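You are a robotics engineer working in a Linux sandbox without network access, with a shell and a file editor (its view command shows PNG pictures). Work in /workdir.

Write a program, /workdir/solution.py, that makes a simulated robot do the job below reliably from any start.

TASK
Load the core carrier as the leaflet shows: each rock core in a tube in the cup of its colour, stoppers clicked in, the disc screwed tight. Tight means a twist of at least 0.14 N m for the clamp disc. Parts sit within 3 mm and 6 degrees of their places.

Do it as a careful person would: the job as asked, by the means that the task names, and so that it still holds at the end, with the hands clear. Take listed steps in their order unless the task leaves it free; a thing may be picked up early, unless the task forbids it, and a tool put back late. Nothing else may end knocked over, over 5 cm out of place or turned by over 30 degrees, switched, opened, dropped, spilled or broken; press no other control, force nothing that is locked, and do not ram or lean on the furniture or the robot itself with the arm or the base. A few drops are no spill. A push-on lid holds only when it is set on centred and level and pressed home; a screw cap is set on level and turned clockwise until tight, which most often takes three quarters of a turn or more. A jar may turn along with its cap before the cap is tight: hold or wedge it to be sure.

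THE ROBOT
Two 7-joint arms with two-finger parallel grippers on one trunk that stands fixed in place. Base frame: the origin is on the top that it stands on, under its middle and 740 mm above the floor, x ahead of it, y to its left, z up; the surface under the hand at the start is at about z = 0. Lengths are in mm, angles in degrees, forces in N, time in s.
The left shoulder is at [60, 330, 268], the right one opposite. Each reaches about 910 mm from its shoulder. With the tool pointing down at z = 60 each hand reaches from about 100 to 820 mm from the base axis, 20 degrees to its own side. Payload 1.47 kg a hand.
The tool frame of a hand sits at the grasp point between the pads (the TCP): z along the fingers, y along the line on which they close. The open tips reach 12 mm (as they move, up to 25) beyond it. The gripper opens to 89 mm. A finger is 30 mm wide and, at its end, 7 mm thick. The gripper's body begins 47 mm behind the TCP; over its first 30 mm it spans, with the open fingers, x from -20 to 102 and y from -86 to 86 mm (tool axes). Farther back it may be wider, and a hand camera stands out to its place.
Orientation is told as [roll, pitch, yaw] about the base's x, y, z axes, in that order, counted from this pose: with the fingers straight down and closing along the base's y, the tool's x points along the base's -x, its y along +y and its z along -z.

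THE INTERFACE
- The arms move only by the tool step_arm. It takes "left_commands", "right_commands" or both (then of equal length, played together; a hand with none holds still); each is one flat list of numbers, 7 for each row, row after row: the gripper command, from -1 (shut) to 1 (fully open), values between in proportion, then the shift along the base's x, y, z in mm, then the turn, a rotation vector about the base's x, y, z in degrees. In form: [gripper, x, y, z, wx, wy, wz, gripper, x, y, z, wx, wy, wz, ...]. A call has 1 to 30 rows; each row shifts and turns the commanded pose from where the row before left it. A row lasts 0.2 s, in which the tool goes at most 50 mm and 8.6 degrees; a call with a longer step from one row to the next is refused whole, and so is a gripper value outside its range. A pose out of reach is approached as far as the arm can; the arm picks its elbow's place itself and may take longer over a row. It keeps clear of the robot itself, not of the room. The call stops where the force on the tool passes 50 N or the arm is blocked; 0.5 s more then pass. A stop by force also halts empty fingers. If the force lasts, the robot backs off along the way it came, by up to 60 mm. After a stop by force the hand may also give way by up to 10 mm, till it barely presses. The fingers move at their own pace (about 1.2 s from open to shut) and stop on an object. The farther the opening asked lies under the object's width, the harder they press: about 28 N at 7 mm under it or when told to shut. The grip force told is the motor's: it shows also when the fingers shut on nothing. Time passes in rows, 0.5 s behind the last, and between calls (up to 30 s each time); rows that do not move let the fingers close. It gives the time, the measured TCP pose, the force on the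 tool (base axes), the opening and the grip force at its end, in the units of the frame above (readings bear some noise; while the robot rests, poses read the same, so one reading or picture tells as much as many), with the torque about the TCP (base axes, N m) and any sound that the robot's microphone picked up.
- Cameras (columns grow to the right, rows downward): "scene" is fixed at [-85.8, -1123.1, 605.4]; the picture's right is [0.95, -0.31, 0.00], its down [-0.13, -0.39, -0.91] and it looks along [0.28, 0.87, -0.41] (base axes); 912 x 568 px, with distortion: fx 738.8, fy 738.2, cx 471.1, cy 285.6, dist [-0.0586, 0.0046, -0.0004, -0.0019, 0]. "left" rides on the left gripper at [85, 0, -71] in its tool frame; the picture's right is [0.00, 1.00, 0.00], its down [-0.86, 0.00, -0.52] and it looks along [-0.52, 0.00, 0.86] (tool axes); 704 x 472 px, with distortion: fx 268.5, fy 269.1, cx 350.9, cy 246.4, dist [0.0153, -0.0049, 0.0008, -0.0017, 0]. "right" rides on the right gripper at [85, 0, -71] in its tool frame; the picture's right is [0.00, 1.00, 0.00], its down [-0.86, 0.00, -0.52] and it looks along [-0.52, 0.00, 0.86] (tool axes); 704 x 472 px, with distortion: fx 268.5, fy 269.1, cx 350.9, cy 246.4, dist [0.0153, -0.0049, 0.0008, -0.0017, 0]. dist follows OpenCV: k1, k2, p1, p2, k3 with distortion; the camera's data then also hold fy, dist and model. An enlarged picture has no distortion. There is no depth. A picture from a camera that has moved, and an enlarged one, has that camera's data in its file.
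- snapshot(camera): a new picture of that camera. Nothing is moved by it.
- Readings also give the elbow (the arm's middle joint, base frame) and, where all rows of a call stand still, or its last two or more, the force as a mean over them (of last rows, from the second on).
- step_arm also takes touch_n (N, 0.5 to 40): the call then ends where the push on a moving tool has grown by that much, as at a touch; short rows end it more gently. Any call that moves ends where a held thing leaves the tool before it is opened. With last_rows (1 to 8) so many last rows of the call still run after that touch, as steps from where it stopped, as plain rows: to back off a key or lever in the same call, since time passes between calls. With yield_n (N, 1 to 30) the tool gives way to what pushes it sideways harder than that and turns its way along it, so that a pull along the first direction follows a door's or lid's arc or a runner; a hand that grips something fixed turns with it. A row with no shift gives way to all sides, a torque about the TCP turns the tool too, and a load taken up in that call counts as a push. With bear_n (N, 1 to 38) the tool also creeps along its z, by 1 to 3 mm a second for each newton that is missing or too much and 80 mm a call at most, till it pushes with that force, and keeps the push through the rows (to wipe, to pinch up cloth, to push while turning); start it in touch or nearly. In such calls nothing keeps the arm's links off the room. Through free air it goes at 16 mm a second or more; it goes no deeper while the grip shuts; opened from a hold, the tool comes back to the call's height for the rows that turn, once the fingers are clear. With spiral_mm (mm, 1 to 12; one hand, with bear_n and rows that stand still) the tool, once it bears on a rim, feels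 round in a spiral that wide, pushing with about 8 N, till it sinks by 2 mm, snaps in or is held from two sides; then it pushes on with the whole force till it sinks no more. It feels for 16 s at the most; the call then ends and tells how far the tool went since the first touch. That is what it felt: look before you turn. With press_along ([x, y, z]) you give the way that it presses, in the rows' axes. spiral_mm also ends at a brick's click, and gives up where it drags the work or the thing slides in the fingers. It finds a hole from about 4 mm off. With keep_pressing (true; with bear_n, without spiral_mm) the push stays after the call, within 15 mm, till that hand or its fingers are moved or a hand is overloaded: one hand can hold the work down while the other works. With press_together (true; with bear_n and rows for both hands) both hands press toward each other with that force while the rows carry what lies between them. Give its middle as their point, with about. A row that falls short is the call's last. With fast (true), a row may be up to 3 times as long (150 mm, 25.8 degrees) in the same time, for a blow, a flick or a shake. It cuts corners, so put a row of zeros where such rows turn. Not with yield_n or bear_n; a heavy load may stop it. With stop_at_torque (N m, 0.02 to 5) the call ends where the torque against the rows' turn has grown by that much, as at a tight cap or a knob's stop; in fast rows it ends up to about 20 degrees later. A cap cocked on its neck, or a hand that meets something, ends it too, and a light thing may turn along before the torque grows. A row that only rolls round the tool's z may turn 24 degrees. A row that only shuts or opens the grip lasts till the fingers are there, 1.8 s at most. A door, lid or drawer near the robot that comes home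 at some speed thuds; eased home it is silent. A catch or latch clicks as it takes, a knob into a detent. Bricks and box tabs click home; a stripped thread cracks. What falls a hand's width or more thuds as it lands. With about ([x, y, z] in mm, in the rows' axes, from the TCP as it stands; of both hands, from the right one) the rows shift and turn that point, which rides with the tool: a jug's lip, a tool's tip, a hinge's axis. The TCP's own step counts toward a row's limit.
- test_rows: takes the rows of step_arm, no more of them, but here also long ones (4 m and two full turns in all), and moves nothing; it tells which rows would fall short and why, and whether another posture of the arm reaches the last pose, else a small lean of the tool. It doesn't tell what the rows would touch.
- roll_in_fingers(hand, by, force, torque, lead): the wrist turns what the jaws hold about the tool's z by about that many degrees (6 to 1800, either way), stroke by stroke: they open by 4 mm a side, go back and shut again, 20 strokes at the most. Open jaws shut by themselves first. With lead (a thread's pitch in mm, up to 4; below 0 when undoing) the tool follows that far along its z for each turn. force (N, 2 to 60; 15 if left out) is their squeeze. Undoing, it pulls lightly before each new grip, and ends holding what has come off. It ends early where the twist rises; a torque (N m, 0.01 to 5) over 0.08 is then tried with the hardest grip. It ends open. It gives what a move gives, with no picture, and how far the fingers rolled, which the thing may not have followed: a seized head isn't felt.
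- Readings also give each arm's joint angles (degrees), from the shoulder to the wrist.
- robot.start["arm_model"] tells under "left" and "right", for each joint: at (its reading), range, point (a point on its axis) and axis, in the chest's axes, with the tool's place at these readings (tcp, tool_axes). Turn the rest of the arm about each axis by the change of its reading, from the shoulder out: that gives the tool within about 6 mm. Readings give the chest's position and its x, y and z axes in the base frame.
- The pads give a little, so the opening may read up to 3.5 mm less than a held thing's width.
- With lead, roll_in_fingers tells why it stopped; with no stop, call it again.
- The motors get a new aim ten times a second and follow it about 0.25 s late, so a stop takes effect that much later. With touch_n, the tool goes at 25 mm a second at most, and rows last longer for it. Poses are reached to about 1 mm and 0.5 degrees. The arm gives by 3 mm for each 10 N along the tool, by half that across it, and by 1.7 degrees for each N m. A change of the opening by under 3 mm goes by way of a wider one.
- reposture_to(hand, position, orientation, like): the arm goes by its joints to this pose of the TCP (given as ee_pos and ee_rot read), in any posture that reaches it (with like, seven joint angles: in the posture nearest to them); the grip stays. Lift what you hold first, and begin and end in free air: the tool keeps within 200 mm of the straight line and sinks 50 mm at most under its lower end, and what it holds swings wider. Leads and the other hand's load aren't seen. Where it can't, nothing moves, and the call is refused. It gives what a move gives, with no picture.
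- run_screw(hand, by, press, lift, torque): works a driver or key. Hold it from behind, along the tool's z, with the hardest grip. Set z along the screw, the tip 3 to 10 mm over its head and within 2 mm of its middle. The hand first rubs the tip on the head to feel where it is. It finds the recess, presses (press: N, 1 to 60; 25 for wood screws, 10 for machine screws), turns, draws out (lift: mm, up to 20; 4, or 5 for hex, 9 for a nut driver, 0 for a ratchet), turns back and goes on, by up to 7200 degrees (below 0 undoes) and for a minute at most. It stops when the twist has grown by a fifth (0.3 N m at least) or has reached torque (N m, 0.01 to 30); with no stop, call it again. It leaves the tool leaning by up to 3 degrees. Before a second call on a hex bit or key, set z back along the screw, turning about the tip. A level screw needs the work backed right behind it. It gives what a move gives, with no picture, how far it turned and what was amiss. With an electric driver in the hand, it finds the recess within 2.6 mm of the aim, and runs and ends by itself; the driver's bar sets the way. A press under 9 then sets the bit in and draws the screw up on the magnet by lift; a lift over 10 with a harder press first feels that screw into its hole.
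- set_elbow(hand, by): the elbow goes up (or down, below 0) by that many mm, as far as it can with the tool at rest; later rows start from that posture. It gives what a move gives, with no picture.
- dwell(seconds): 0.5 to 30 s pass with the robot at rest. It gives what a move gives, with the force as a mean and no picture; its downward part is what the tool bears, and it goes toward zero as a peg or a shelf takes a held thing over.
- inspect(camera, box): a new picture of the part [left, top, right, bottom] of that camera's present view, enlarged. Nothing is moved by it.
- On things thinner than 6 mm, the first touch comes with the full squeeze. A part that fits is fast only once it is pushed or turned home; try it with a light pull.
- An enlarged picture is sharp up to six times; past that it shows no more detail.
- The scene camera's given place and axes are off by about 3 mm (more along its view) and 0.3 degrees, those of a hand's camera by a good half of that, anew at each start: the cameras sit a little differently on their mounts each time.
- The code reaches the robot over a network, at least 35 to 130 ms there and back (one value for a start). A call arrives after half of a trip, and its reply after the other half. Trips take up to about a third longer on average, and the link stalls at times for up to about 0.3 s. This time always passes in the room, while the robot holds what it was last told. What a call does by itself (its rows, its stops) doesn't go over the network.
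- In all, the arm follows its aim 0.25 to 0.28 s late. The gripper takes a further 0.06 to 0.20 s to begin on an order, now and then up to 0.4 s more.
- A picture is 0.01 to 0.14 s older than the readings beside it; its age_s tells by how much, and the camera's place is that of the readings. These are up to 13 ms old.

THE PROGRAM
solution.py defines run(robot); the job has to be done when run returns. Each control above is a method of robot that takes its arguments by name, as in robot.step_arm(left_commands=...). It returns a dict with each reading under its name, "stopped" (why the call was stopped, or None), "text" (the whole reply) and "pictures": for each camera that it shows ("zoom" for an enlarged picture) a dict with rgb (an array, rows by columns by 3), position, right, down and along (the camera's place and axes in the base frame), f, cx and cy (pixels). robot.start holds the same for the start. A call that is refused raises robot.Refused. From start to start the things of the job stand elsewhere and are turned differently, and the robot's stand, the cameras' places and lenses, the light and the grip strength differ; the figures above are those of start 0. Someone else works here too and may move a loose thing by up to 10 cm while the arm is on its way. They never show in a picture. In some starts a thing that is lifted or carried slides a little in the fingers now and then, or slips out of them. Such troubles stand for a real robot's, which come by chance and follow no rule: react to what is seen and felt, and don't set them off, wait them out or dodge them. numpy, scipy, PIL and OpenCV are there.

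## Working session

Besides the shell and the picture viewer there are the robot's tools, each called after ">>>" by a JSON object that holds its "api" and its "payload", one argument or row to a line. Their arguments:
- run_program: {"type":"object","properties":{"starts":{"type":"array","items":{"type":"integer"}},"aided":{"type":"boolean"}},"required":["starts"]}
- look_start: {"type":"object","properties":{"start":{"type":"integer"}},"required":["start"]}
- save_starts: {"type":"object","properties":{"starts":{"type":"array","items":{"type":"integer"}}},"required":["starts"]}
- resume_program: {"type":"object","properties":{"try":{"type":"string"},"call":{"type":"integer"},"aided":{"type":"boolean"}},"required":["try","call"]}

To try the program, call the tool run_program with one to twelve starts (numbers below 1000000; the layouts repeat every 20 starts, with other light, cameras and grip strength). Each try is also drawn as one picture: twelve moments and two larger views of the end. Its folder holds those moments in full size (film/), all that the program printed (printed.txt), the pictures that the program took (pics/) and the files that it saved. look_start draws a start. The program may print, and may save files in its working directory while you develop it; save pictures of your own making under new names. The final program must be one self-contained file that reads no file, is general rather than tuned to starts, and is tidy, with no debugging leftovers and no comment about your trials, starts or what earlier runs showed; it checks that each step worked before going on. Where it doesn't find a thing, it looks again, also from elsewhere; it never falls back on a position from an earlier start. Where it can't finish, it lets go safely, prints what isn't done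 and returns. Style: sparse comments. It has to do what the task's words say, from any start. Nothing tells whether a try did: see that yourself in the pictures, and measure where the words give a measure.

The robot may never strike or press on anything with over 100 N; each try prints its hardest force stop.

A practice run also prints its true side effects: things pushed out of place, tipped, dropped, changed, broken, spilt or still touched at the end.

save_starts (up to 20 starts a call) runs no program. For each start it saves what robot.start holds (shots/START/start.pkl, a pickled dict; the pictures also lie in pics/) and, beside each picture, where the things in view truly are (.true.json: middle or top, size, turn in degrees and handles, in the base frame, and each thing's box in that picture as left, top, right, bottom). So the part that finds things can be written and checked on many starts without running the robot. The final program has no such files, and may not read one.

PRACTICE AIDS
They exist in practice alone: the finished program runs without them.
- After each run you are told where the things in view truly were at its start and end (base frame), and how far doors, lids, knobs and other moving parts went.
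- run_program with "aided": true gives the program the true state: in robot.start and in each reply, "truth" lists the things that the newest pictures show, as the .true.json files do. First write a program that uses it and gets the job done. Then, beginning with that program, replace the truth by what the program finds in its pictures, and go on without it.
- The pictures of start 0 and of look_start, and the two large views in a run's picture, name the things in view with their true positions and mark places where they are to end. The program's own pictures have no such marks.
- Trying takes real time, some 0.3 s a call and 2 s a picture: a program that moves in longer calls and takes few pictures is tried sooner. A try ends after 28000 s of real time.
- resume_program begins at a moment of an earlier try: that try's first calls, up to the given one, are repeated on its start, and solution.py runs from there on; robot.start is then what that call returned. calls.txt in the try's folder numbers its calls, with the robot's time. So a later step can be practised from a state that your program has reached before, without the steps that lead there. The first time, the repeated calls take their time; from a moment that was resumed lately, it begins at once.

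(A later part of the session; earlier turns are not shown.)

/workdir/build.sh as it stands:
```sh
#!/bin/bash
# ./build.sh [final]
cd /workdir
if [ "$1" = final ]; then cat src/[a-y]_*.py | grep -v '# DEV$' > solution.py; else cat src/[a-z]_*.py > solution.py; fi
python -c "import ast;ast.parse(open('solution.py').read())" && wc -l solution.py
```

```bash
cd /workdir && cat src/i_job.py
```

```text
# ---------------------------------------------------------------- the job

# The left hand's x, y, z, yaw and lean for looking the table over; the right hand mirrors them.
SURVEY = ((400, 350, 290, 25, 0), (370, 310, 260, 20, 35), (400, 110, 290, 0, 0), (330, 100, 260, 0, 35))
WIDER_SURVEY = ((150, 640, 230, 102, 20), (330, 520, 230, 62, 0), (400, 330, 210, 30, -10), (400, 100, 200, -10, -10))


def euler(R):
    return [float(v) for v in Rotation.from_matrix(R @ DOWN).as_euler("xyz", degrees=True)]


def lowest(pose, opening):
    spheres = moved(hand_spheres(opening), *pose)
    return (spheres[:, 2] - spheres[:, 3]).min()


def at_seat(part, seat):
    return part.tilt < 5 and gap(part.origin, seat.origin) < 3 and abs(part.origin[2] - seat.origin[2]) < 1.5


def landing(load, p, azimuth=0):
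    """The load on the table, upright if its grip allows, raised as far as the hand needs."""
    body = resting(load.kind, p, 90 if load.axis[2] < -0.55 else 0 if load.axis[2] < 0.82 else -90, azimuth)
    pose = max((pose_for(load, body, yaw) for yaw in yaws_for(load, body)[:2]), key=lambda pose: -pose[1][2, 2])
    spheres = moved(hand_spheres(span(load)), *pose)
    drop = max(0, (np.where(spheres[:, 3] < 6, 0.6, 4) + spheres[:, 3] - spheres[:, 2]).max())
    return replace(body.placed(drop * Z), core=load.core), drop


class Job:
    def __init__(self, robot):
        self.rig = Rig(robot)
        self.room = Room(self.rig.arms)
        self.planner = Planner(self.rig, self.room)
        self.active, self.ready = None, False
        self.lost = self.attempts = 0

    # ------------------------------------------------------------ moving

    def parking(self, arm):
        return at_height(arm.shoulder + 330 * heading(45 * arm.sign), 300), tool(65 * arm.sign)

    def unfold(self):
        """Brings both arms from wherever they start to their sides, elbows up."""
        for arm in sorted(self.rig.arms, key=lambda arm: -arm.sign * arm.pos[1]):
            arm.go(at_height(arm.pos, 360))
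            arm.go(at_height(arm.shoulder + 330 * heading(arm.azimuth(arm.pos)), 360))
            self.straighten(arm, *raised(self.parking(arm), 360))
            arm.go(*self.parking(arm))

    def straighten(self, arm, p, R):
        self.rig.call("reposture_to", hand=arm.side, position=p.tolist(), orientation=euler(R),
                      like=arm.upright_posture(p, R).tolist())

    def travel(self, arm, stops):
        """Moves over the best of these stops that can be reached, and returns it."""
        self.use(arm)
        found = self.planner.route(arm, stops)
        if found is None:
            raise Trouble(f"the {arm.side} hand finds no way")
        arm.follow(found[1])
        return found[0]

    def park(self, arm):
        try:
            self.travel(arm, [Stop(self.parking(arm), arm.opening)])
        except Trouble:
            arm.send(arm.steps(line((arm.pos, arm.R), raised((arm.pos, arm.R), 300))))
            if not self.planner.sweeps_free(arm, arm.joints, arm.upright_posture(*self.parking(arm))):
                raise
        self.straighten(arm, *self.parking(arm))
        self.active = None

    def use(self, arm):
        """Makes room for this arm, and brings its elbow back on top if that has wandered."""
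        if self.active not in (None, arm):
            self.park(self.active)
        self.active = arm
        if abs(arm.joints[2]) < 45 or arm.load:
            return
        p, R = raised((arm.pos, arm.R), max(arm.pos[2], 230))
        upright = arm.upright_posture(p, R)
        q = self.planner.walk(arm, arm.joints, line((arm.pos, R), (p, R)), hand_spheres(89), self.room.posts(), -99)
        if upright is not None and q is not None and self.planner.sweeps_free(arm, q, upright):
            arm.go(p, R)
            self.straighten(arm, p, R)

    # ------------------------------------------------------------ looking

    def look_over(self, poses=SURVEY):
        views = []
        for arm in sorted(self.rig.arms, key=lambda arm: arm is not self.active):
            if self.room.centre is not None:
                self.travel(arm, [Stop(raised((arm.pos, arm.R), max(arm.pos[2], 160)), arm.opening)])
            arm.set_opening(89)
            for x, y, z, yaw, lean in poses:
                pose = np.array([x, arm.sign * y, z], float), tool(arm.sign * yaw, lean)
                try:
                    if self.room.centre is None:
                        arm.follow(swing(arm, (arm.pos, arm.R), pose, True))
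                    else:
                        self.travel(arm, [Stop(pose, 89)])
                except Trouble:
                    continue
                views.append((arm, arm.look()))
            if self.room.centre is None:
                arm.follow(swing(arm, (arm.pos, arm.R), self.parking(arm), True))
        return views

    def survey(self):
        room, views = self.room, []
        for poses in (SURVEY, WIDER_SURVEY):
            views += self.look_over(poses)
            plan = Plan([view for _, view in views], *FIELD)
            carrier = find_carrier(plan)
            if carrier:
                break
        else:
            raise Trouble("the carrier is not to be seen")
        room.centre, room.yaw = carrier
        room.table, room.leaflet = find_table(plan), find_leaflet(plan)
        room.update(plan.views)
        self.calibrate()
        for arm, view in views:
            view.remount(arm.mount)
        room.parts = []
        room.update(plan.views)
        self.ready = True
        dev_parts(self)  # DEV

    def viewpoints(self, arm, at, height, twist):
        """Stops that show a point, with the wrist's twist near the given one."""
        stops = []
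        for back, turned in product((0, 40, 80, -30, 130, 190), (0, 15, -15, 30, -30, 45, -45)):
            R = tool(arm.azimuth(at) + 180 + twist + turned)
            p = at_height(at, height) + back * R[:, 0]
            if abs(arm.twist(p, R)) < 165 and gap(p, arm.shoulder) > 245 and gap(p, self.rig.other(arm).shoulder) > 175:
                stops.append(Stop((p, R), 89, merit=-abs(back) - abs(turned)))
        return sorted(stops, key=lambda stop: -stop.merit)

    def views_round(self, arm, at, height, width):
        """Enlarged views of a point from three sides."""
        views = []
        for twist in (120, 0, -120):
            try:
                arm.go(*self.travel(arm, self.viewpoints(arm, at, height, twist * arm.sign)).pose)
                if arm.opening < 80:
                    arm.set_opening(89)
            except Trouble:
                continue
            views.append(arm.look(at, width))
        return views

    def close_views(self, at, height, width):
        views = []
        for arm in sorted(self.rig.arms, key=lambda arm: abs(gap(arm.shoulder, at) - 430) - 100 * (arm is self.active)):
            if len(views) < 2:
                views += self.views_round(arm, at, height, width)
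        return views

    def calibrate(self):
        """Finds the carrier's exact place and each camera's offset from views of it from all round."""
        room, rows, seen, yaws = self.room, [], [], []
        for i, arm in enumerate(self.rig.arms):
            for view in self.views_round(arm, room.centre + 15 * Z, 145, 160):
                centre, yaw, match = fit_carrier(view, room.centre, room.yaw)
                dev_print("carrier", arm.side, centre, yaw, match)  # DEV
                if match > 0.35:
                    ray = unit(centre - view.eye)
                    weight = (np.eye(3) - 0.7 * np.outer(ray, ray)) / 0.15
                    row = np.zeros((3, 8))
                    row[:2, :2], row[:, 2 + 3 * i:5 + 3 * i] = np.eye(2), -view.hand_R
                    rows.append(weight @ row)
                    seen.append(weight @ centre)
                    yaws.append(yaw)
        if len(rows) < 2:
            raise Trouble("the carrier could not be seen from near")
        x = np.linalg.lstsq(np.vstack([*rows, np.eye(8)[2:] / 2.5]), np.r_[np.concatenate(seen), np.zeros(6)])[0]
        room.centre, room.yaw = at_height(x, 0), float(np.mean(yaws))
        self.rig.arms[0].mount, self.rig.arms[1].mount = x[2:5], x[5:]
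        dev_print("calibrated", x, room.yaw, (np.vstack(rows) @ x - np.concatenate(seen)) * 0.15)  # DEV

    def study(self, part):
        """Looks at a fallen part from near, to see exactly how it lies."""
        room = self.room
        views = self.close_views(part.middle, 115 + part.middle[2] / 2, 150 if part.shape is DISC else 120)
        found = replace(scrutinise(views, part, room.around(part)), studied=True)
        room.exchange(part, found if convincing(found) else None)
        dev_study(self, found)  # DEV
        for colour in room.open_seats(found.kind):
            if convincing(found) and at_seat(found, room.seat(found.kind, colour)):
                room.exchange(found, None)
                room.fill(colour, found)

    def search_table(self, poses):
        room = self.room
        views = [view for _, view in self.look_over(poses)]
        if poses is SURVEY:
            room.parts = [part for part in room.parts if part.studied]
        room.update(views)
        dev_parts(self)  # DEV
        for suspect in room.suspects(views):
            if room.missing(suspect.kind) > 0:
                self.study(suspect)

    def search_carrier(self):
        room = self.room
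        views = self.close_views(room.centre + 35 * Z, 190, 260)
        dev_carrier(self, views)  # DEV
        for kind in [kind for kind in SHAPES if room.missing(kind) > 0 and len(views) > 1]:
            if kind in room.open_seats(kind) and self.seated(views, room.seat(kind, kind)):
                room.filled[kind] += 1
                continue
            known = [*room.carrier(), room.plate] + [b for b in room.parts if gap(b.middle, room.centre) < 150]
            suspect = find_astray(views, resting(kind, room.centre), 84, (18, 44, 70, 96), known)
            if suspect.score > 0.17:
                self.study(suspect)

    def take_stock(self):
        """Searches for parts that have gone from their places, and studies those that have fallen."""
        room = self.room
        for part in [part for part in room.parts if not part.studied and (part.tilt > 5 or part in room.strays())]:
            self.study(part)
        if room.lost() > self.lost or not any(part.kind in self.due() for part in room.parts):
            self.search_table(SURVEY)
            if room.lost():
                self.search_carrier()
            if room.lost():
                self.search_table(WIDER_SURVEY)
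        self.lost = room.lost()

    def glance(self, arm):
        """Updates the parts round the hand from one picture."""
        view = arm.look()
        self.room.update([view], arm.pos[:2] - 190, arm.pos[:2] + 190)
        return view

    # ------------------------------------------------------------ picking up

    def goal(self, load, colour):
        """Where the load is let go; a core drops the rest of its way."""
        seat = self.room.seat(load.kind, colour)
        if load.shape is CORE:
            seat = seat.placed((65 - lowest(pose_for(load, seat, 0), 20)) * Z)
        return seat

    def deliveries(self, arm, load):
        """Stops that bring the load to a place of its own in the carrier, best first."""
        if load.axis[2] > (-0.98 if load.shape is DISC else -0.82):
            return []
        stops, width = [], span(load)
        taken = [part.core for part in self.room.parts if part.core != load.core]
        for colour in [c for c in self.room.open_seats(load.kind) if c not in taken and (load.core or c) == c]:
            goal = self.goal(load, colour)
            fits = goal.origin[2] + 5 < MOUTHS[load.shape] - 1 < lowest(pose_for(load, goal, 0), width)
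            if not fits and load.shape is not DISC:
                continue
            for stop in self.planner.stops(arm, load, goal, width + 10):
                stop.colour = colour
                stops.append(stop)
        return sorted(stops, key=lambda stop: -stop.merit)

    def choose(self, parts, to_carrier):
        """The arm, the grip and the stop for taking one of these parts, and the way there; or None."""
        options, delivered = [], {}
        for arm, part in product(self.rig.arms, parts):
            for load, cost, opening in grips(part):
                key = (arm, part.kind, part.core, load.skew, *load.origin, *load.axis)
                stops = self.planner.stops(arm, load, part, opening)[:4]
                if stops and key not in delivered:
                    delivered[key] = self.deliveries(arm, load) if to_carrier else []
                for stop in stops:
                    merit = stop.merit - cost + 2 * (arm is self.active)
                    if delivered[key]:
                        onward = sorted(delivered[key], key=lambda s: gap(s.body.middle, part.middle) / 40 - s.merit)
                        options.append((merit + onward[0].merit, arm, load, stop, onward[:6]))
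                    options.append((merit - 12 - 3 * landing(load, Z)[1], arm, load, stop, None))
        options.sort(key=lambda option: -option[0])
        for merit, arm, load, stop, onward in options[:80]:
            self.use(arm)
            if stop.opening > 80 > arm.opening:
                arm.set_opening(89)
            path = self.planner.round_trip(arm, stop, load, onward or islice(self.placings(arm, load, stop.body), 6))
            dev_print("option", arm.side, load.kind, stop.body.origin, round(merit, 1), load.axis, yaw_of(stop.pose[1]), bool(onward), bool(path))  # DEV
            if path:
                return arm, load, stop, path
        return None

    def examine(self, arm, expected):
        """The part as the hand sees it from above, provided that it is as expected."""
        room = self.room
        self.glance(arm)
        known = room.near(expected, 15)
        if known is None:
            raise Trouble(f"the {expected.kind} is not where it was")
        view = arm.look(known.middle, 150 if known.shape is DISC else 110)
        if known.studied:
            part = locate([view], known, 4, room.around(known))
        else:
            part = recognise([view], known, room.around(known), 7)
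        dev_part("hover", self, arm, part)  # DEV
        if not convincing(part):
            self.study(known)
            raise Trouble(f"the {expected.kind} is not as it was")
        room.exchange(known, replace(part, detail=3))
        if part.kind != expected.kind or part.axis @ expected.axis < 0.9 or gap(part.middle, expected.middle) > 10:
            raise Trouble(f"the {expected.kind} is not as it was")
        return part

    def fetch(self, arm, load, stop, path):
        """Takes the part at this stop."""
        (p, R), width, up = stop.pose, span(load), way_out(stop.pose)
        arm.follow(path)
        arm.set_opening(stop.opening)
        hover = p + max(74 - lowest(stop.pose, stop.opening), 40) * up, R
        arm.go(*hover)
        part = self.examine(arm, stop.body)
        p, R = pose_for(load, part, yaw_of(R))
        if self.room.clearance(moved(hand_spheres(stop.opening), p, R), self.room.posts(part)) < 0.5:
            raise Trouble(f"something is too near the {load.kind}")
        arm.settle(p + (arm.pos[2] - p[2]) * up, R, 1.5)
        if arm.feel(p, R, 5):
            arm.go(*hover)
            self.glance(arm)
            raise Trouble(f"the fingers met something at the {load.kind}")
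        arm.settle(p, R, 1.0)
        part = locate([arm.look(part.middle, 130 if load.shape is DISC else 95)], part, 3, self.room.around(part))
        dev_part("down", self, arm, part)  # DEV
        if not convincing(part):
            arm.go(*hover)
            self.glance(arm)
            raise Trouble(f"the {load.kind} is not between the fingers")
        p, R = pose_for(load, part, yaw_of(R))
        arm.settle(p, R, 0.9)
        arm.set_opening(0)
        if abs(arm.opening - width + 0.8) > 3:
            arm.set_opening(stop.opening)
            raise Trouble(f"the fingers did not close on the {load.kind}")
        self.room.exchange(self.room.near(part, 15), None)
        held = part.placed(-arm.pos @ arm.R, arm.R.T)
        centred = replace(held, origin=held.origin * [1, 0, 1], axis=unit(held.axis * [1, 0, 1]))
        arm.load = replace(load, skew=0.0) if endwise(load) or load.skew else centred
        dev_held("closed", arm)  # DEV

    def check_load(self, arm):
        """Sees how the part sits in the fingers."""
        load = arm.load
        arm.load = locate_held(arm.look(arm.pos + arm.R @ load.middle, 130 if load.shape is DISC else 90), load)
        if arm.load.axis @ load.axis < 0.99:
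            raise Trouble(f"the {load.kind} has tipped in the fingers")

    # ------------------------------------------------------------ putting down

    def let_go(self, arm):
        arm.set_opening(span(arm.load) + 10)
        arm.load = None

    def landings(self, load, p):
        """The load at p: on its end, or else lying so that it can be stood up next."""
        if abs(landing(load, p)[0].axis[2]) > 0.9:
            return [landing(load, p)[0]]

        def merit(body):
            ways = product(self.rig.arms, [grip for grip, cost, _ in grips(body) if cost < 1])
            return max([stop.merit for arm, grip in ways for stop in self.planner.stops(arm, grip, body, 55)
                        if self.planner.roomy(arm, stop)], default=0)

        rated = [(merit(body), body) for body in (landing(load, p, azimuth)[0] for azimuth in range(0, 360, 30))]
        return [body for value, body in sorted(rated, key=lambda pair: -pair[0]) if value]

    def placings(self, arm, load, near):
        """Stops that put the load on free table, where the hand that best reaches the carrier can take it."""
        room = self.room
        best = min(self.rig.arms, key=lambda a: abs(gap(a.shoulder, room.centre) - 430))
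        spots = np.array([(x, y, 0.0) for x in range(160, 520, 25) for y in range(-475, 476, 25)])
        spots = [p for p in spots[room.free(spots, load.shape.radius + 25)]
                 if all(270 < gap(p, a.shoulder) < 620 for a in (arm, best))]
        wanted = 50 if load.axis[2] < -0.95 else 75

        def cost(p):
            space = min([gap(p, b.middle) - b.shape.radius for b in room.parts] + [room.plate.distance(p)])
            return gap(p, near.middle) + 20 * max(0, wanted + load.shape.radius - space) + 2 * max(0, 250 - p[0])

        for p in sorted(spots, key=cost)[:40:2]:
            for body in self.landings(load, p):
                yield from self.planner.stops(arm, load, body, span(load) + 10)[:2]

    def set_down(self, arm):
        room, load = self.room, arm.load
        stop = self.travel(arm, self.placings(arm, load, load.placed(arm.pos, arm.R)))
        arm.go(stop.pose[0] + 66 * Z, stop.pose[1])
        self.check_load(arm)
        self.glance(arm)
        if any(gap(b.middle, stop.body.middle) < b.shape.radius + load.shape.radius + 20 for b in room.parts):
            raise Trouble("the spot on the table is taken")
        p, R = pose_for(arm.load, stop.body, yaw_of(arm.R))
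        if not arm.feel(p + 5 * Z, R, 3):
            arm.feel(p - 1.5 * Z, R, 2, 1)
        self.let_go(arm)
        room.parts.append(replace(stop.body, score=0.4, detail=0.1, studied=bool(load.core)))

    def sunk(self, arm, body):
        """How far the load's foot is below that of the body."""
        return body.origin[2] - (arm.pos + arm.R @ arm.load.origin)[2]

    def click_in(self, arm, seat, p, R):
        self.rig.heard.clear()
        arm.feel(p - 3 * Z, R, 14, 1.2)
        dev_print("stopper", self.sunk(arm, seat), self.rig.heard, arm.force)  # DEV
        if not self.rig.heard:
            arm.bear(14, spiral_mm=3)
            dev_print("stopper again", self.sunk(arm, seat), self.rig.heard, arm.force)  # DEV
        if not self.rig.heard and self.sunk(arm, seat) < -0.7:
            raise Trouble("the stopper does not click in")

    def slide_in(self, arm, seat, p, R):
        """Lowers the load by touch; the disc comes only as far as the start of its thread."""
        depth, beyond = {TUBE: (-0.5, 1.5), CORE: (0, 0), DISC: (-5.5, 1)}[seat.shape]
        end = p - (depth + beyond) * Z
        arm.feel(end, R, 8, 2)
        dev_print("inserted", self.sunk(arm, seat), arm.force)  # DEV
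        if self.sunk(arm, seat) < depth - 2:
            arm.feel(end, R, 12, 1)
            dev_print("again", self.sunk(arm, seat), arm.force)  # DEV
        if self.sunk(arm, seat) < depth - 8:
            arm.bear(8, spiral_mm=4)
            dev_print("spiral", self.sunk(arm, seat), arm.force, self.rig.state["text"][-200:])  # DEV
        if self.sunk(arm, seat) < depth - 3:
            raise Trouble(f"the {seat.kind} does not go in")

    def deliver(self, arm, stop):
        """Puts the load into its place, and sees that it sits there."""
        shape, seat = arm.load.shape, stop.body
        over = (MOUTHS[shape] - seat.origin[2]) * Z
        arm.go(stop.pose[0] + over + 14 * Z, stop.pose[1])
        self.check_load(arm)
        p, R = pose_for(arm.load, seat, yaw_of(stop.pose[1]))
        arm.settle(p + over + 4 * Z, R, 0.45)
        if shape is STOPPER:
            self.click_in(arm, seat, p, R)
        else:
            self.slide_in(arm, seat, p, R)
        if shape is DISC:
            self.screw(arm)
        load, seat = arm.load, self.room.seat(arm.load.kind, stop.colour)
        self.let_go(arm)
        arm.go(arm.pos + (102 - lowest((arm.pos, arm.R), arm.opening) + 10 * (shape is DISC)) * Z)
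        at = at_height(seat.origin, 45 + 35 * (shape is DISC))
        if not (self.seated([arm.look(at, 140)], seat) or self.seated(self.close_views(at, 150, 140), seat)):
            raise Trouble(f"the {seat.kind} is not seen in its place")
        self.room.fill(stop.colour, load)

    def seated(self, views, seat):
        found = locate(views, seat, 0, self.room.carrier())
        dev_seated(self, seat, found)  # DEV
        least = {TUBE: 0.5, CORE: 0.33, STOPPER: 0.42, DISC: 0.5}[seat.shape]
        return found.score > least and gap(found.origin, seat.origin) < 3

    def screw(self, arm):
        for _ in range(4):
            reply = self.rig.call("roll_in_fingers", hand=arm.side, by=720, force=20, torque=0.22, lead=1.5)
            if "torque asked" in (reply["stopped"] or ""):
                return
        raise Trouble("the disc does not come tight")

    # ------------------------------------------------------------ the steps

    def due(self):
        """The kinds of part that the leaflet asks for next."""
        stage = min(self.room.filled.values())
        return (["tube"], [c for c, count in self.room.filled.items() if count == 1], ["stopper"], ["disc"])[stage]

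    def in_the_way(self, part):
        """The parts next to this one without which a hand would get at it."""
        trial = Planner(self.rig, copy.copy(self.room))
        others = sorted((b for b in self.room.parts if b is not part), key=lambda b: gap(b.middle, part.middle))
        for n in range(1, 1 + sum(gap(b.middle, part.middle) < 130 for b in others)):
            trial.room.parts = others[n:]
            if any(trial.stops(arm, load, part, opening) for arm in self.rig.arms for load, _, opening in grips(part)):
                return others[:n]
        return []

    def make_way(self, parts):
        """The choice for taking away a part that stands in the way of these, from the table or out of its cup."""
        room = self.room
        choice = self.choose([other for part in parts for other in self.in_the_way(part)], False)
        if choice or not room.strays():
            return choice
        stray = room.strays()[0]
        for colour in sorted(CUPS, key=lambda colour: gap(room.seat("tube", colour).middle, stray.middle))[:3]:
            tube = replace(room.seat("tube", colour), studied=True, core=colour * (room.filled[colour] == 2))
            choice = room.filled[colour] in (1, 2) and self.choose([tube], False)
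            if choice:
                room.filled[colour], stray.studied = 0, False
                room.parts.append(tube)
                return choice
        return None

    def pick_up(self):
        """Takes a part that has strayed onto the carrier, or else one that is due."""
        strays = self.room.strays()
        parts = strays or [part for part in self.room.parts if part.kind in self.due()]
        if not parts:
            raise Trouble(f"no {self.due()[0]} is to be seen")
        choice = self.choose(parts, all(part.kind in self.due() for part in parts)) or self.make_way(parts)
        if choice is None:
            self.lost = -1
            raise Trouble(f"no hand gets at the {parts[0].kind}")
        self.fetch(*choice)
        self.attempts = 0

    def advance(self):
        if self.active is None or self.active.load is None:
            self.take_stock()
            if self.room.clamped:
                return
            self.pick_up()
        arm = self.active
        self.attempts += 1
        wanted = arm.load.kind in self.due() and self.attempts < 4 and not self.room.strays()
        found = wanted and self.planner.route(arm, self.deliveries(arm, arm.load))
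        if found:
            dev_carry(self, arm, found)  # DEV
            arm.follow(found[1])
            self.deliver(arm, found[0])
        else:
            self.set_down(arm)

    def prepare(self):
        self.room.centre = self.active = None
        self.unfold()
        self.survey()

    def work(self):
        """Goes on till the disc is tight, or till many tries in a row have added nothing."""
        tries = most = 0
        while not self.room.clamped and tries < (20 if self.ready else 3):
            try:
                if self.ready:
                    self.advance()
                else:
                    self.prepare()
            except Trouble as trouble:
                print(f"Trying again: {trouble}")
                if tries % 4 == 3:
                    self.withdraw()
            done = len(self.room.contents())
            tries, most = (0, done) if done > most else (tries + 1, most)
            if dev_abort(self, tries): break  # DEV

    def withdraw(self):
        """Puts down what is still held, if need be right under the hand, and takes the hand clear."""
        arm = self.active
        for attempt in range(6):
            if self.active is None:
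                return
            try:
                aside = self.planner.escape(arm) if attempt else None
                if aside is not None:
                    arm.feel(aside)
                if arm.load and attempt > 3:
                    arm.feel(at_height(arm.pos, 26), newton=3)
                    self.let_go(arm)
                if arm.load:
                    self.set_down(arm)
                self.park(arm)
            except Trouble as trouble:
                print(f"Trying again: {trouble}")

    def undone(self):
        steps = [f"{step} in the {colour} cup" for i, step in enumerate(("tube", "core", "stopper"))
                 for colour, count in self.room.filled.items() if count <= i]
        return steps + ["disc screwed tight"] * (not self.room.clamped)


def run(robot):
    job = Job(robot)
    job.work()
    job.withdraw()
    print("Not done: " + ", ".join(job.undone()) if job.undone() else "The carrier is loaded and clamped.")
    dev_end(job)  # DEV
```

```bash
cd /workdir && cat src/a_head.py src/b_geom.py src/c_arm.py src/z_dev.py; ls runs | tail
```

```text
"""Loads the core carrier: tubes, rock cores, stoppers, then the clamp disc."""
import copy
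from dataclasses import dataclass, field, replace
from itertools import islice, product

import cv2
import numpy as np
from scipy import ndimage, optimize
from scipy.spatial import ConvexHull
from scipy.spatial.transform import Rotation

X, Y, Z = np.eye(3)
DOWN = np.diag([-1.0, 1.0, -1.0])


# ---------------------------------------------------------------- geometry

def turn(axis, degrees):
    return Rotation.from_rotvec(np.asarray(axis) * degrees, degrees=True).as_matrix()


def rotvec(R):
    return Rotation.from_matrix(R).as_rotvec(degrees=True)


def unit(v):
    return v / (np.linalg.norm(v, axis=-1, keepdims=True) + 1e-12)


def wrap(degrees):
    return (degrees + 180) % 360 - 180


def bearing(v):
    return np.degrees(np.arctan2(v[1], v[0]))


def heading(degrees):
    return np.array([np.cos(np.radians(degrees)), np.sin(np.radians(degrees)), 0.0])


def at_height(p, z):
    return np.array([p[0], p[1], z], float)


def gap(a, b):
    return float(np.hypot(a[0] - b[0], a[1] - b[1]))


def tool(yaw, lean=0.0):
    """Tool axes, pointing down; a positive lean brings the camera over the TCP."""
    return turn(Z, yaw) @ turn(Y, lean) @ DOWN


def yaw_of(R):
    return bearing(R[:, 1]) - 90


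def tip_reach(opening):
    return float(np.interp(opening, [20, 28, 45, 60, 75, 89], [25.2, 25, 23.7, 21.4, 17.7, 12.2]))


def beads(a, b, radius, n):
    return np.c_[np.linspace(a, b, n), np.full(n, radius)]


def hand_spheres(opening):
    """The gripper's body and camera (the first 17) and its fingers, as spheres [x, y, z, r] in the tool frame."""
    tip, half = tip_reach(opening), opening / 2
    out = [beads([0, -36, -70], [0, 36, -70], 24, 4), beads([0, -25, -105], [0, 25, -105], 38, 2),
           beads([0, 0, -140], [-45, 0, -120], 36, 2), beads([0, 0, -180], [0, 0, -220], 40, 2),
           beads([75, 0, -96], [45, 0, -118], 16, 3), *(beads([82, y, -86], [99, y, -75], 15, 2) for y in (-10, 10))]
    for s in (-1, 1):
        out += [beads([x, s * (half + 4), tip - 3], [x, s * (half + 4), tip - 44], 4.5, 6)
                for x in (-11.5, -4, 4, 11.5)]
        out += [beads([x, s * (half + 10), tip - 13], [x, s * (half + 10), tip - 44], 5.5, 5)
                for x in (-4.5, 4.5)]
        out.append(beads([0, s * (half + 15), tip - 50], [0, s * (48 + half * 0.55), -66], 14, 4))
    return np.vstack(out)


def moved(spheres, p, R):
    return np.c_[spheres[:, :3] @ R.T + p, spheres[:, 3]]


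def clear_of_posts(spheres, posts):
    """Least distance of the spheres to upright cylinders [x, y, r, top]."""
    if not len(posts):
        return np.inf
    posts = np.asarray(posts, float)
    side = np.linalg.norm(spheres[:, None, :2] - posts[:, :2], axis=2) - posts[:, 2]
    over = spheres[:, 2:3] - posts[:, 3]
    d = np.hypot(side.clip(0), over.clip(0)) + np.maximum(side, over).clip(None, 0)
    return float((d - spheres[:, 3:]).min())


def clear_of_spheres(a, b):
    d = np.linalg.norm(a[:, None, :3] - b[:, :3], axis=2)
    return float((d - a[:, 3:] - b[:, 3]).min())


# The robot's own stand: camera mast with its foot and bracket, and the arms' columns.
MAST = np.vstack([beads([0, 0, 130], [-290, 0, 1000], 21, 36), beads([50, 0, 125], [-90, 0, 125], 31, 7)])
STAND = [(0, 0, 54, 52), (0, 0, 40, 120)] + [post for y in (330, -330) for post in
                                             ((60, y, 64, 12), (60, y, 47, 300), (0, y, 25, 50))]


def column(shoulder):
    """The lower part of an arm, with the berth that the other arm gives it."""
    return np.vstack([beads(at_height(shoulder, 0), at_height(shoulder, 200), 72, 6), [[*shoulder, 115]]])


# ---------------------------------------------------------------- arms

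class Trouble(Exception):
    """A step did not go as planned."""


class Rig:
    def __init__(self, robot):
        self.robot, self.state = robot, robot.start
        self.heard = []
        self.arms = [Arm(self, "left"), Arm(self, "right")]

    def call(self, name, **arguments):
        try:
            reply = getattr(self.robot, name)(**arguments)
        except self.robot.Refused as refusal:
            raise Trouble(f"{name} was refused: {refusal}") from None
        if "left_ee_pos" in reply:
            self.state = reply
        self.heard += [text for text in reply["text"].splitlines() if text.startswith("heard")]
        dev_call(self, name, arguments, reply)  # DEV
        return reply

    def other(self, arm):
        return self.arms[arm is self.arms[0]]


class Arm:
    def __init__(self, rig, side):
        self.rig, self.side = rig, side
        self.sign = 1 if side == "left" else -1
        model = rig.robot.start["arm_model"][side]
        chest = np.array(rig.robot.start["chest position"], float)
        self.zero = np.array(model["at"], float)
        self.limits = np.array(model["range"], float)
        self.points = np.array(model["point"], float) + chest
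        self.axes = unit(np.array(model["axis"], float))
        self.skews = np.array([np.cross(np.eye(3), a) for a in self.axes])
        self.tcp = np.array(model["tcp"], float) + chest
        self.tool_axes = Rotation.from_matrix(np.array(model["tool_axes"]).T).as_matrix()
        self.shoulder = self.points[0]
        self.grip = 1.0
        self.load = None
        self.mount, self.table_tint = np.zeros(3), None
        self.lens = rig.robot.start["pictures"][side]
        self.camera_pos = (self.lens["position"] - self.pos) @ self.R
        self.camera_axes = np.array([self.lens[k] for k in ("right", "down", "along")]) @ self.R

    def reading(self, name):
        return np.array(self.rig.state[f"{self.side}_{name}"], float)

    pos = property(lambda self: self.reading("ee_pos"))
    R = property(lambda self: Rotation.from_euler("xyz", self.reading("ee_rot"), degrees=True).as_matrix() @ DOWN)
    joints = property(lambda self: self.reading("joint angles"))
    opening = property(lambda self: float(self.reading("opening")))
    force = property(lambda self: self.reading("ft_force"))

    def forward(self, q):
        """TCP, tool axes, and each joint's point and axis at the joint angles q."""
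        a = np.radians(q - self.zero)[:, None, None]
        turns = np.eye(3) + np.sin(a) * self.skews + (1 - np.cos(a)) * self.skews @ self.skews
        R, t, points, axes = np.eye(3), np.zeros(3), [], []
        for Q, p, axis in zip(turns, self.points, self.axes):
            points.append(R @ p + t)
            axes.append(R @ axis)
            R = R @ Q
            t = points[-1] - R @ p
        return R @ self.tcp + t, R @ self.tool_axes, np.array(points), np.array(axes)

    def solve(self, q, p, R, steps=3, free=1.0):
        """Least joint motion from q to a pose, as the arm itself makes it; None if out of reach."""
        q = np.array(q, float)
        low, high = np.minimum(self.limits[:, 0] + 2, q - 0.5), np.maximum(self.limits[:, 1] - 2, q + 0.5)
        for _ in range(steps + 1):
            p0, R0, points, axes = self.forward(q)
            error = np.r_[(p - p0) / 1000, np.radians(rotvec(R @ R0.T))]
            if np.abs(error).max() < 2e-3:
                return q if ((low < q) & (q < high)).all() else None
            J = np.vstack([np.cross(axes, p0 - points).T / 1000, axes.T]) * free
            step = np.degrees(J.T @ np.linalg.solve(J @ J.T + 1e-6 * np.eye(6), error))
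            q += step * min(1, 25 / np.abs(step).max())
        return None

    def azimuth(self, p):
        return bearing(p - self.shoulder)

    def twist(self, p, R):
        """The tool's yaw against the arm's plane; 0 is the middle of the wrist's range."""
        return wrap(yaw_of(R) - self.azimuth(p) - 180)

    def upright_posture(self, p, R):
        """The posture with the elbow on top."""
        seed = [-self.sign * self.azimuth(p), -10, 0, 130, 0, 60, self.sign * self.twist(p, R)]
        return self.solve(np.clip(seed, *(self.limits + [3, -3]).T), p, R, 25, np.array([1, 1, 0, 1, 1, 1, 1]))

    def link_spheres(self, q):
        _, _, P, A = self.forward(q)
        bend = P[3] + (P[4] - P[3]) @ A[4] * A[4]
        knee = P[3] + P[4] - bend + 0.35 * (bend - P[3])
        return np.vstack([beads((P[1] + P[2]) / 2, P[3], 55, 3), beads(P[3], knee, 48, 3),
                          beads(knee, P[4], 42, 5), beads(P[4], P[6], 45, 3)])

    def send(self, steps, **options):
        """Plays rows of shift and turn, 30 to a call; returns why it stopped, if it did."""
        for i in range(0, len(steps), 30):
            rows = [float(v) for step in steps[i:i + 30] for v in (self.grip, *step)]
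            reply = self.rig.call("step_arm", **{f"{self.side}_commands": rows}, **options)
            if self.load and self.opening < span(self.load) - 6:
                kind, self.load = self.load.kind, None
                self.set_opening(45)
                raise Trouble(f"the {kind} slipped out of the fingers")
            if reply["stopped"]:
                return reply["stopped"]
        return None

    def steps(self, poses):
        poses = [(self.pos, self.R)] + list(poses)
        return [np.r_[p1 - p0, rotvec(R1 @ R0.T)] for (p0, R0), (p1, R1) in zip(poses, poses[1:])]

    def in_reach(self, legs):
        """Asks the robot whether it can follow these lists of poses, one after the other."""
        stride = 1
        while sum(-(-len(leg) // stride) for leg in legs) > 30:
            stride += 1
        steps = self.steps([pose for leg in legs for pose in leg[::-stride][::-1]])
        rows = [float(v) for step in steps for v in (self.grip, *step)]
        return "fall short" not in self.rig.call("test_rows", **{f"{self.side}_commands": rows})["text"]

    def off(self, p, R):
        return np.linalg.norm(self.pos - p), np.linalg.norm(rotvec(R @ self.R.T))

    def follow(self, poses):
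        stopped = self.send(self.steps(poses))
        shift, angle = self.off(*poses[-1])
        if stopped or shift > 8 or angle > 3:
            raise Trouble(f"the {self.side} hand fell {shift:.0f} mm short: {stopped}")

    def go(self, p, R=None, pace=35):
        self.follow(line((self.pos, self.R), (p, self.R if R is None else R), pace))

    def feel(self, p, R=None, newton=4, pace=8):
        """Moves slowly to p; true if something was touched on the way."""
        poses = line((self.pos, self.R), (p, self.R if R is None else R), pace)
        return bool(self.send(self.steps(poses), touch_n=newton))

    def settle(self, p, R, within=0.6):
        for gain in (1, 0.8, 0.7, 0.7, 0.7, 0.7):
            if gap(self.pos, p) < within and self.off(p, R)[0] < 1.2 and self.off(p, R)[1] < 0.6:
                break
            self.send([gain * step for step in self.steps(line((self.pos, self.R), (p, R), 10))])
        if self.off(p, R)[0] > 3:
            raise Trouble(f"the {self.side} hand does not come to its place")

    def rest(self):
        self.send([np.zeros(6)])

    def set_opening(self, opening):
        self.grip = float(np.clip(opening / 44.5 - 1, -1, 1))
        self.rest()

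    def bear(self, newton, rows=3, **options):
        return self.send([np.zeros(6)] * rows, bear_n=newton, press_along=[0, 0, -1], **options)

    def look(self, at=None, width=110):
        """A picture of this hand's camera: the whole view, or so many mm round a point."""
        self.rest()
        if at is None:
            picture = self.rig.call("snapshot", camera=self.side)["pictures"][self.side]
        else:
            q = self.camera_axes @ ((at - self.pos) @ self.R - self.camera_pos)
            size = np.array(np.shape(self.lens["rgb"])[1::-1])
            half = size / size[0] * np.clip(self.lens["f"] * width / 2 / q[2], 60, size[0] / 2 - 2)
            middle = (self.lens["f"] * q[:2] / q[2] + [self.lens["cx"], self.lens["cy"]]).clip(half, size - half)
            box = [int(v) for v in (*(middle - half), *(middle + half))]
            picture = self.rig.call("inspect", camera=self.side, box=box)["pictures"]["zoom"]
        view = View(picture, self.pos, self.R, self.opening, self.mount, self.table_tint)
        if at is None:
            self.table_tint = view.table
        dev_view(self, view)  # DEV
        return view


def line(start, end, pace=35):
    (p0, R0), (p1, R1) = start, end
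    w = rotvec(R1 @ R0.T)
    n = int(max(np.linalg.norm(p1 - p0) / pace, np.linalg.norm(w) / 7.5)) + 1
    return [(p0 + (p1 - p0) * k / n, turn(w, k / n) @ R0) for k in range(1, n + 1)]


def swing(arm, start, end, round_shoulder):
    """Poses from start to end that keep the wrist's twist in its range."""
    (p0, R0), (p1, R1) = start, end
    polar = [np.array([gap(p, arm.shoulder), arm.azimuth(p), p[2]]) for p in (p0, p1)]
    yaw0 = polar[0][1] + 180 + arm.twist(p0, R0)
    yaw1 = polar[1][1] + 180 + arm.twist(p1, R1)
    lean0, lean1 = turn(Z, -yaw0) @ R0, turn(Z, -yaw1) @ R1
    w = rotvec(lean1 @ lean0.T)
    n = int(max(np.linalg.norm(p1 - p0) / 28, np.hypot(yaw1 - yaw0, np.linalg.norm(w)) / 7.5)) + 1
    poses = []
    for s in np.arange(1, n + 1) / n:
        r, azimuth, z = polar[0] + s * (polar[1] - polar[0])
        p = at_height(arm.shoulder + r * heading(azimuth), z) if round_shoulder else p0 + s * (p1 - p0)
        poses.append((p, turn(Z, yaw0 + s * (yaw1 - yaw0)) @ turn(w, s) @ lean0))
    return poses


# DEV
import json as _json, time as _time
np.set_printoptions(precision=2, suppress=True, linewidth=200)
_KIND={'core tube':'tube','tube stopper':'stopper','clamp disc':'disc','red rock core':'red','green rock core':'green','black rock core':'black','white rock core':'white'}
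DROP=(0,0,0,0); DROP_AT=(10,100); SEED=1; ABORT=3
_LOG={'views':[], 'truth':[], 'n':0}
_T=open('trace.txt','w')
def _fmt(a): return ' '.join('%.2f'%x if isinstance(x,(float,np.floating)) else str(x) for x in a)
def dev_print(*a): _T.write('#%d '%_LOG['n']+_fmt(a)+'\n'); _T.flush()
_print=print
def print(*a): _print('#%d'%_LOG['n'],*a); dev_print(*a)
def dev_call(rig,name,k,r):
    _LOG['n']+=1
    if r.get('truth'): _LOG['truth']=r['truth']
    side=k.get('hand') or k.get('camera') or ('left' if 'left_commands' in k else 'right')
    extra=[l for l in r['text'].split('\n') if not l.startswith(('left','right','chest','time_s','stopped'))]
    if name=='test_rows':
        if 'fall short' in r['text']: dev_print('  test',side,len(k[side+'_commands'])//7,r['text'][r['text'].find('('):][:90])
    elif name not in('snapshot','inspect'):
        opts={a:b for a,b in k.items() if 'commands' not in a and a not in('like','position','orientation')}
        g=lambda n:np.array(r[side+'_'+n])
        dev_print('    .',name[:6],side[0],len(k.get(side+'_commands',[]))//7,opts or '',r['time_s'],g('ee_pos'),g('ee_rot'),'F',g('ft_force'),g('opening'),g('joint angles').round().astype(int),r['stopped'] or '',extra or '')
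def dev_view(arm,v):
    _LOG['views'].append(dict(n=_LOG['n'],side=arm.side,p=list(arm.pos),R=arm.R.tolist(),opening=arm.opening,mount=list(arm.mount),table=None if arm.table_tint is None else [float(x) for x in arm.table_tint],truth=_LOG['truth'],
        load=None if arm.load is None else [arm.load.kind,list(arm.load.origin),list(arm.load.axis)]))
    _json.dump(_LOG['views'],open('views.json','w'))
def _true(p):
    T=[t for t in _LOG['truth'] if t['name'] in _KIND]
    return min(T,key=lambda t:np.linalg.norm(t['centre']-p)) if T else None
def dev_parts(job):
    r=job.room; dev_print('room',r.centre,r.yaw,r.leaflet)
    for b in r.parts:
        if not b.upright: dev_print('FALLEN',b.kind,b.middle,b.axis,round(b.score,2))
    for b in r.parts: dev_print('  part',b.kind,b.origin,b.axis if not b.upright else '',b.score,b.detail)
    kinds=sorted(b.kind for b in r.parts)
    if len(kinds)+sum(r.filled.values())!=13: dev_print('PARTS',{k:r.missing(k) for k in SHAPES if r.missing(k)})
def dev_part(tag,job,arm,b):
    t=_true(b.middle); dev_print(tag,b.kind,b.origin,b.score,*((_KIND[t['name']],'err',(b.middle-t['centre'])@arm.R) if t else ()))
def dev_held(tag,arm):
    arm.look(arm.pos+arm.R@arm.load.middle,130 if arm.load.shape is DISC else 90)
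def dev_seated(job,seat,found):
    t=_true(seat.middle)
    dev_print('seated',seat.kind,found.score,*((t['name'],t['centre']-seat.middle,t.get('tilt')) if t else ()))
def dev_study(job,b):
    if not convincing(b): return dev_print('STUDY nothing',b.score)
    t=_true(b.middle); print('STUDY',b.kind,b.middle.round(),'tilt',round(b.tilt),round(b.score,2),*((_KIND[t['name']],'err',(b.middle-t['centre']).round(1),t['tilt']) if t else ()))
def dev_carrier(job,views):
    r=job.room; _LOG['views'][-1]['search']=dict(k=len(views),centre=list(r.centre),yaw=r.yaw,filled=dict(r.filled),missing=[k for k in SHAPES if r.missing(k)>0],parts=[(b.kind,list(b.origin),list(b.axis)) for b in r.parts])
    _json.dump(_LOG['views'],open('views.json','w')); print('CARRIER SEARCH',[k for k in SHAPES if r.missing(k)>0]); _LOG['searches']=_LOG.get('searches',0)+1
def _plain(b): return b and dict(b.__dict__,shape=None)
def _body(d): return d and Body(**dict(d,shape=SHAPES[d['kind']]))
def dev_save(job):
    import pickle
    r=job.room; S=_LOG.setdefault('states',{'start':dict(job.rig.robot.start)})
    S[_LOG['n']]=dict(room=dict(r.__dict__,arms=None,filled=dict(r.filled),parts=[_plain(b) for b in r.parts]),arms=[dict(grip=a.grip,mount=a.mount,table_tint=a.table_tint,load=_plain(a.load)) for a in job.rig.arms],
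        active=job.active and job.active.side,lost=job.lost,attempts=job.attempts,ready=job.ready)
    pickle.dump(S,open('states.pkl','wb')); dev_print('STATE saved')
def resumed(robot,d,n):
    import pickle
    S=pickle.load(open(f'/workdir/runs/{d}/states.pkl','rb')); s=S[n]; now=robot.start
    class P:
        start=S['start']
        def __getattr__(self,k): return getattr(robot,k)
    job=Job(P()); _LOG['n']=n
    if 'left_ee_pos' in now: job.rig.state=now
    job.room.__dict__.update(s['room'],arms=job.rig.arms,parts=[_body(b) for b in s['room']['parts']])
    for a,v in zip(job.rig.arms,s['arms']): a.__dict__.update(v,load=_body(v['load']))
    job.active={a.side:a for a in job.rig.arms}.get(s['active']); job.lost,job.attempts,job.ready=s['lost'],s['attempts'],s['ready']
    job.rig.arms[0].rest()
    return job
def finish(job):
    job.work(); job.withdraw(); print(job.undone()); dev_end(job)
def dev_abort(job,tries):
    dev_save(job)
    _LOG['stuck']=_LOG.get('stuck',0)+1 if job.lost else 0
    return _LOG['stuck']>=ABORT
def dev_carry(job,arm,found):
    if 'rng' not in _LOG: _LOG['rng']=np.random.default_rng(int(abs(job.rig.robot.start['left_ee_pos'][0])*10)+SEED)
    rng=_LOG['rng']; stage=min(job.room.filled.values())
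    if rng.random()>=DROP[stage]: return
    poses=found[1]; end=poses[-1][0]; far=rng.uniform(*DROP_AT)
    i=next(k for k,(p,R) in enumerate(poses) if gap(p,end)<=far+1e-6 and p[2]>end[2]-1)
    kind=arm.load.kind; arm.load=None
    g=(GRIPS[SHAPES[kind]][0]+8)/44.5-1
    steps=arm.steps(poses)
    arm.rig.call('step_arm',**{arm.side+'_commands':[float(v) for k,s in list(enumerate(steps))[:30] for v in (g if k>=i else -1,*s)]})
    arm.grip=g; arm.rest()
    raise Trouble(f'DEV dropped {kind} {gap(poses[i][0],end):.0f} before')
def dev_end(job):
    print('END',job.room.filled,job.room.clamped,job.rig.state['time_s'],'cpu',round(_time.process_time()))
034_start102
034_start103
034_start104
034_start105
034_start106
034_start107
034_start108
034_start109
035_start60
036_start60
```

```bash
cd /workdir && ./build.sh && python mock.py 2>&1 | tail -5; cat runs/034_start107/printed.txt; cat runs/034_start106/printed.txt | head -30; cat tr.sh
```

```text
2013 solution.py
red 90 0 (325, -5) 0.4 None
red 0 90 (512, -50) 0.6 ('right', array([ -8.  , -22.  ,  16.18]), array([0., 1., 0.]), 'lean', 0, 53, 0, np.True_)
red 0 90 (66, 0) 0.6 ('left', array([ 3.6 , 22.  , 23.42]), array([-0., -1., -0.]), 'lean', 40, 53, 0, np.True_)
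None
right Body(shape=Shape(radius=14, height=58, solids=((0, 12.4, 0, 1), (0, 13.6, 1, 3.2), (10.6, 13.8, 50.3, 56.2), (12.2, 13.8, 56.2, 57.3)), rings=((12.5, 0), (13.7, 1), (13.85, 3.2), (13.9, 50.3), (13.95, 57.3), (12.1, 57.8), (10.55, 56.2), (10.55, 50.2)), walls=((13.9, 3, 57),)), origin=array([-0.,  0., 61.]), axis=array([ 0.,  0., -1.]), kind='tube', score=0.0, detail=1.0, studied=True, core='black', lean=0.0, skew=0.0) [350.46 -24.54  67.  ] {'black': 0, 'white': 1, 'green': 1, 'red': 1} 0 0 ['tube'] 2
Trying again: the left hand fell 165 mm short: None
The carrier is loaded and clamped.
Trying again: the tube slipped out of the fingers
Trying again: no hand gets at the tube
Trying again: no hand gets at the tube
Trying again: no hand gets at the tube
Trying again: no hand gets at the tube
Trying again: no hand gets at the tube
Trying again: no hand gets at the tube
Trying again: no hand gets at the tube
Trying again: no hand gets at the tube
Trying again: no hand gets at the tube
Trying again: no hand gets at the tube
Trying again: no hand gets at the tube
Trying again: no hand gets at the tube
Trying again: no hand gets at the tube
Trying again: no hand gets at the tube
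Trying again: no hand gets at the tube
Trying again: no hand gets at the tube
Trying again: no hand gets at the tube
Trying again: no hand gets at the tube
Trying again: no hand gets at the tube
Not done: tube in the black cup, core in the black cup, core in the white cup, core in the green cup, core in the red cup, stopper in the black cup, stopper in the white cup, stopper in the green cup, stopper in the red cup, disc screwed tight
#!/bin/bash
# tr.sh dir [from to] : trace
if [ -z "$2" ]; then grep -v '^#[0-9]*     \.' $1/trace.txt | grep -v '  part' | cut -c1-200; else awk -F'[# ]' -v a=$2 -v b=$3 '$2>=a && $2<=b' $1/trace.txt | cut -c1-${4:-220}; fi
```

>>> {"api": "run_program", "payload": {
  "starts": [106,107],
  "aided": true
}}

```text
start 106: the program ran to its end; ended at 643 s after 480 calls; force stops 0; side effects: none; picture: runs/037_start106/film.png
truly, at the start (base frame, mm): core tube middle [355.0, 247.0, 29.0], turned -64.0 degrees; red rock core middle [333.0, -278.0, 22.0], turned 99.0 degrees; black rock core middle [344.0, -157.0, 22.0], turned 4.0 degrees; core tube middle [455.0, 151.0, 29.0], turned -51.0 degrees; white rock core middle [356.0, -47.0, 22.0], turned -177.0 degrees; core tube middle [464.0, 298.0, 29.0], turned -71.0 degrees; green rock core middle [404.0, -94.0, 22.0], turned -22.0 degrees; tube stopper middle [201.0, 88.0, 10.0], turned -132.0 degrees; tube stopper middle [382.0, 166.0, 10.0], turned -126.0 degrees; tube stopper middle [324.0, 128.0, 10.0], turned 66.0 degrees; tube stopper middle [405.0, 84.0, 10.0], turned 57.0 degrees; clamp disc middle [168.0, -135.0, 12.0], turned -162.0 degrees; core carrier leaflet middle [610.0, 64.0, 133.0], turned -88.0 degrees
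truly, at the end (base frame, mm): core tube middle [351.0, 24.0, 35.0], turned -93.0 degrees; red rock core middle [351.0, 24.0, 32.0], turned 179.0 degrees; core tube middle [300.0, 24.0, 35.0], turned -18.0 degrees; black rock core middle [350.0, 75.0, 32.0], turned 69.0 degrees; core tube middle [300.0, 76.0, 35.0], turned -66.0 degrees; white rock core middle [299.0, 76.0, 32.0], turned -173.0 degrees; core tube middle [351.0, 75.0, 35.0], turned -42.0 degrees; green rock core middle [300.0, 24.0, 32.0], turned -82.0 degrees; tube stopper middle [351.0, 75.0, 67.0], turned -163.0 degrees; tube stopper middle [351.0, 24.0, 67.0], turned -141.0 degrees; tube stopper middle [300.0, 24.0, 67.0], turned 35.0 degrees; tube stopper middle [300.0, 76.0, 67.0], turned 147.0 degrees; clamp disc middle [325.0, 50.0, 88.0], turned -131.0 degrees
#480 The carrier is loaded and clamped.
#480 END {'black': 3, 'white': 3, 'green': 3, 'red': 3} True 642.6 cpu 64

start 107: the program ran to its end; ended at 661 s after 486 calls; force stops 0; side effects: none; picture: runs/037_start107/film.png
truly, at the start (base frame, mm): core tube middle [353.0, 171.0, 29.0], turned 84.0 degrees; red rock core middle [54.0, -144.0, 22.0], turned -60.0 degrees; core tube middle [337.0, 90.0, 29.0], turned 85.0 degrees; black rock core middle [259.0, -139.0, 22.0], turned -29.0 degrees; core tube middle [182.0, 332.0, 29.0], turned 74.0 degrees; white rock core middle [155.0, 78.0, 22.0], turned -155.0 degrees; core tube middle [385.0, 248.0, 29.0], turned -22.0 degrees; green rock core middle [153.0, -154.0, 22.0], turned 156.0 degrees; tube stopper middle [307.0, 415.0, 10.0], turned -123.0 degrees; tube stopper middle [262.0, 214.0, 10.0], turned 170.0 degrees; tube stopper middle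 [212.0, 94.0, 10.0], turned -107.0 degrees; tube stopper middle [149.0, -77.0, 10.0], turned 75.0 degrees; clamp disc middle [233.0, -307.0, 12.0], turned -162.0 degrees; core carrier leaflet middle [540.0, -36.0, 133.0], turned -92.0 degrees
truly, at the end (base frame, mm): core tube middle [301.0, 26.0, 35.0], turned 84.0 degrees; red rock core middle [300.0, -27.0, 32.0], turned -95.0 degrees; core tube middle [249.0, -26.0, 35.0], turned 81.0 degrees; black rock core middle [302.0, 26.0, 32.0], turned -67.0 degrees; core tube middle [250.0, 26.0, 35.0], turned 29.0 degrees; core tube middle [300.0, -26.0, 35.0], turned -52.0 degrees; tube stopper middle [301.0, 26.0, 67.0], turned 87.0 degrees; tube stopper middle [249.0, -26.0, 67.0], turned -116.0 degrees; tube stopper middle [300.0, -26.0, 67.0], turned -77.0 degrees; tube stopper middle [250.0, 26.0, 67.0], turned 105.0 degrees; clamp disc middle [275.0, 0.0, 88.0], turned -96.0 degrees
#486 The carrier is loaded and clamped.
#486 END {'black': 3, 'white': 3, 'green': 3, 'red': 3} True 660.9 cpu 59
```

```bash
cd /workdir && ls runs/034_start107 | head; head -5 runs/034_start107/calls.txt | cut -c1-300; wc -l runs/034_start107/calls.txt; ./tr.sh runs/037_start107 | grep -n "option\|test\|Trying" | head -50
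```

```text
calls.txt
film
film.png
pics
printed.txt
solution.py
1 1.0 s step_arm
2 1.8 s step_arm
3 4.3 s reposture_to
4 5.3 s step_arm
5 6.2 s step_arm
512 runs/034_start107/calls.txt
10:#75 option right tube [336.5  89.    0. ] 19.90 [ 0.  0. -1.] -119.90 True True
18:#108 option right tube [353.7 171.    0. ] 18.00 [ 0.  0. -1.] -119.90 True True
26:#140 option left tube [385.1 248.1   0. ] 17.90 [ 0.  0. -1.] -194.90 True True
34:#175 option left tube [180.  331.5   0. ] 4.30 [-0.5   0.   -0.87] -179.90 True True
42:#205 option left white [156.7  79.    0. ] 19.80 [ 0.  0. -1.] -254.90 True True
50:#239 option left black [ 258. -139.    0.] 19.50 [ 0.  0. -1.] -239.90 True True
58:#269 option left green [ 154.  -155.8    0. ] 14.70 [ 0.26  0.   -0.97] -254.90 True True
66:#300 option left red [  54.5 -145.5    0. ] 12.50 [ 0.26  0.   -0.97] -209.90 True True
74:#333 option left stopper [212.4  93.2   0. ] 19.80 [ 0.  0. -1.] -254.90 True True
82:#365 option left stopper [148.8 -77.3   0. ] 19.20 [ 0.  0. -1.] -254.90 True True
90:#394 option left stopper [309.4 411.8   0. ] 18.10 [ 0.  0. -1.] -164.90 True True
98:#428 option left stopper [263.2 213.5   0. ] 14.70 [ 0.  0. -1.] -209.90 True True
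106:#456 option left disc [ 233.  -307.5    0. ] -3.20 [ 0.  0. -1.] 60.10 True True
```

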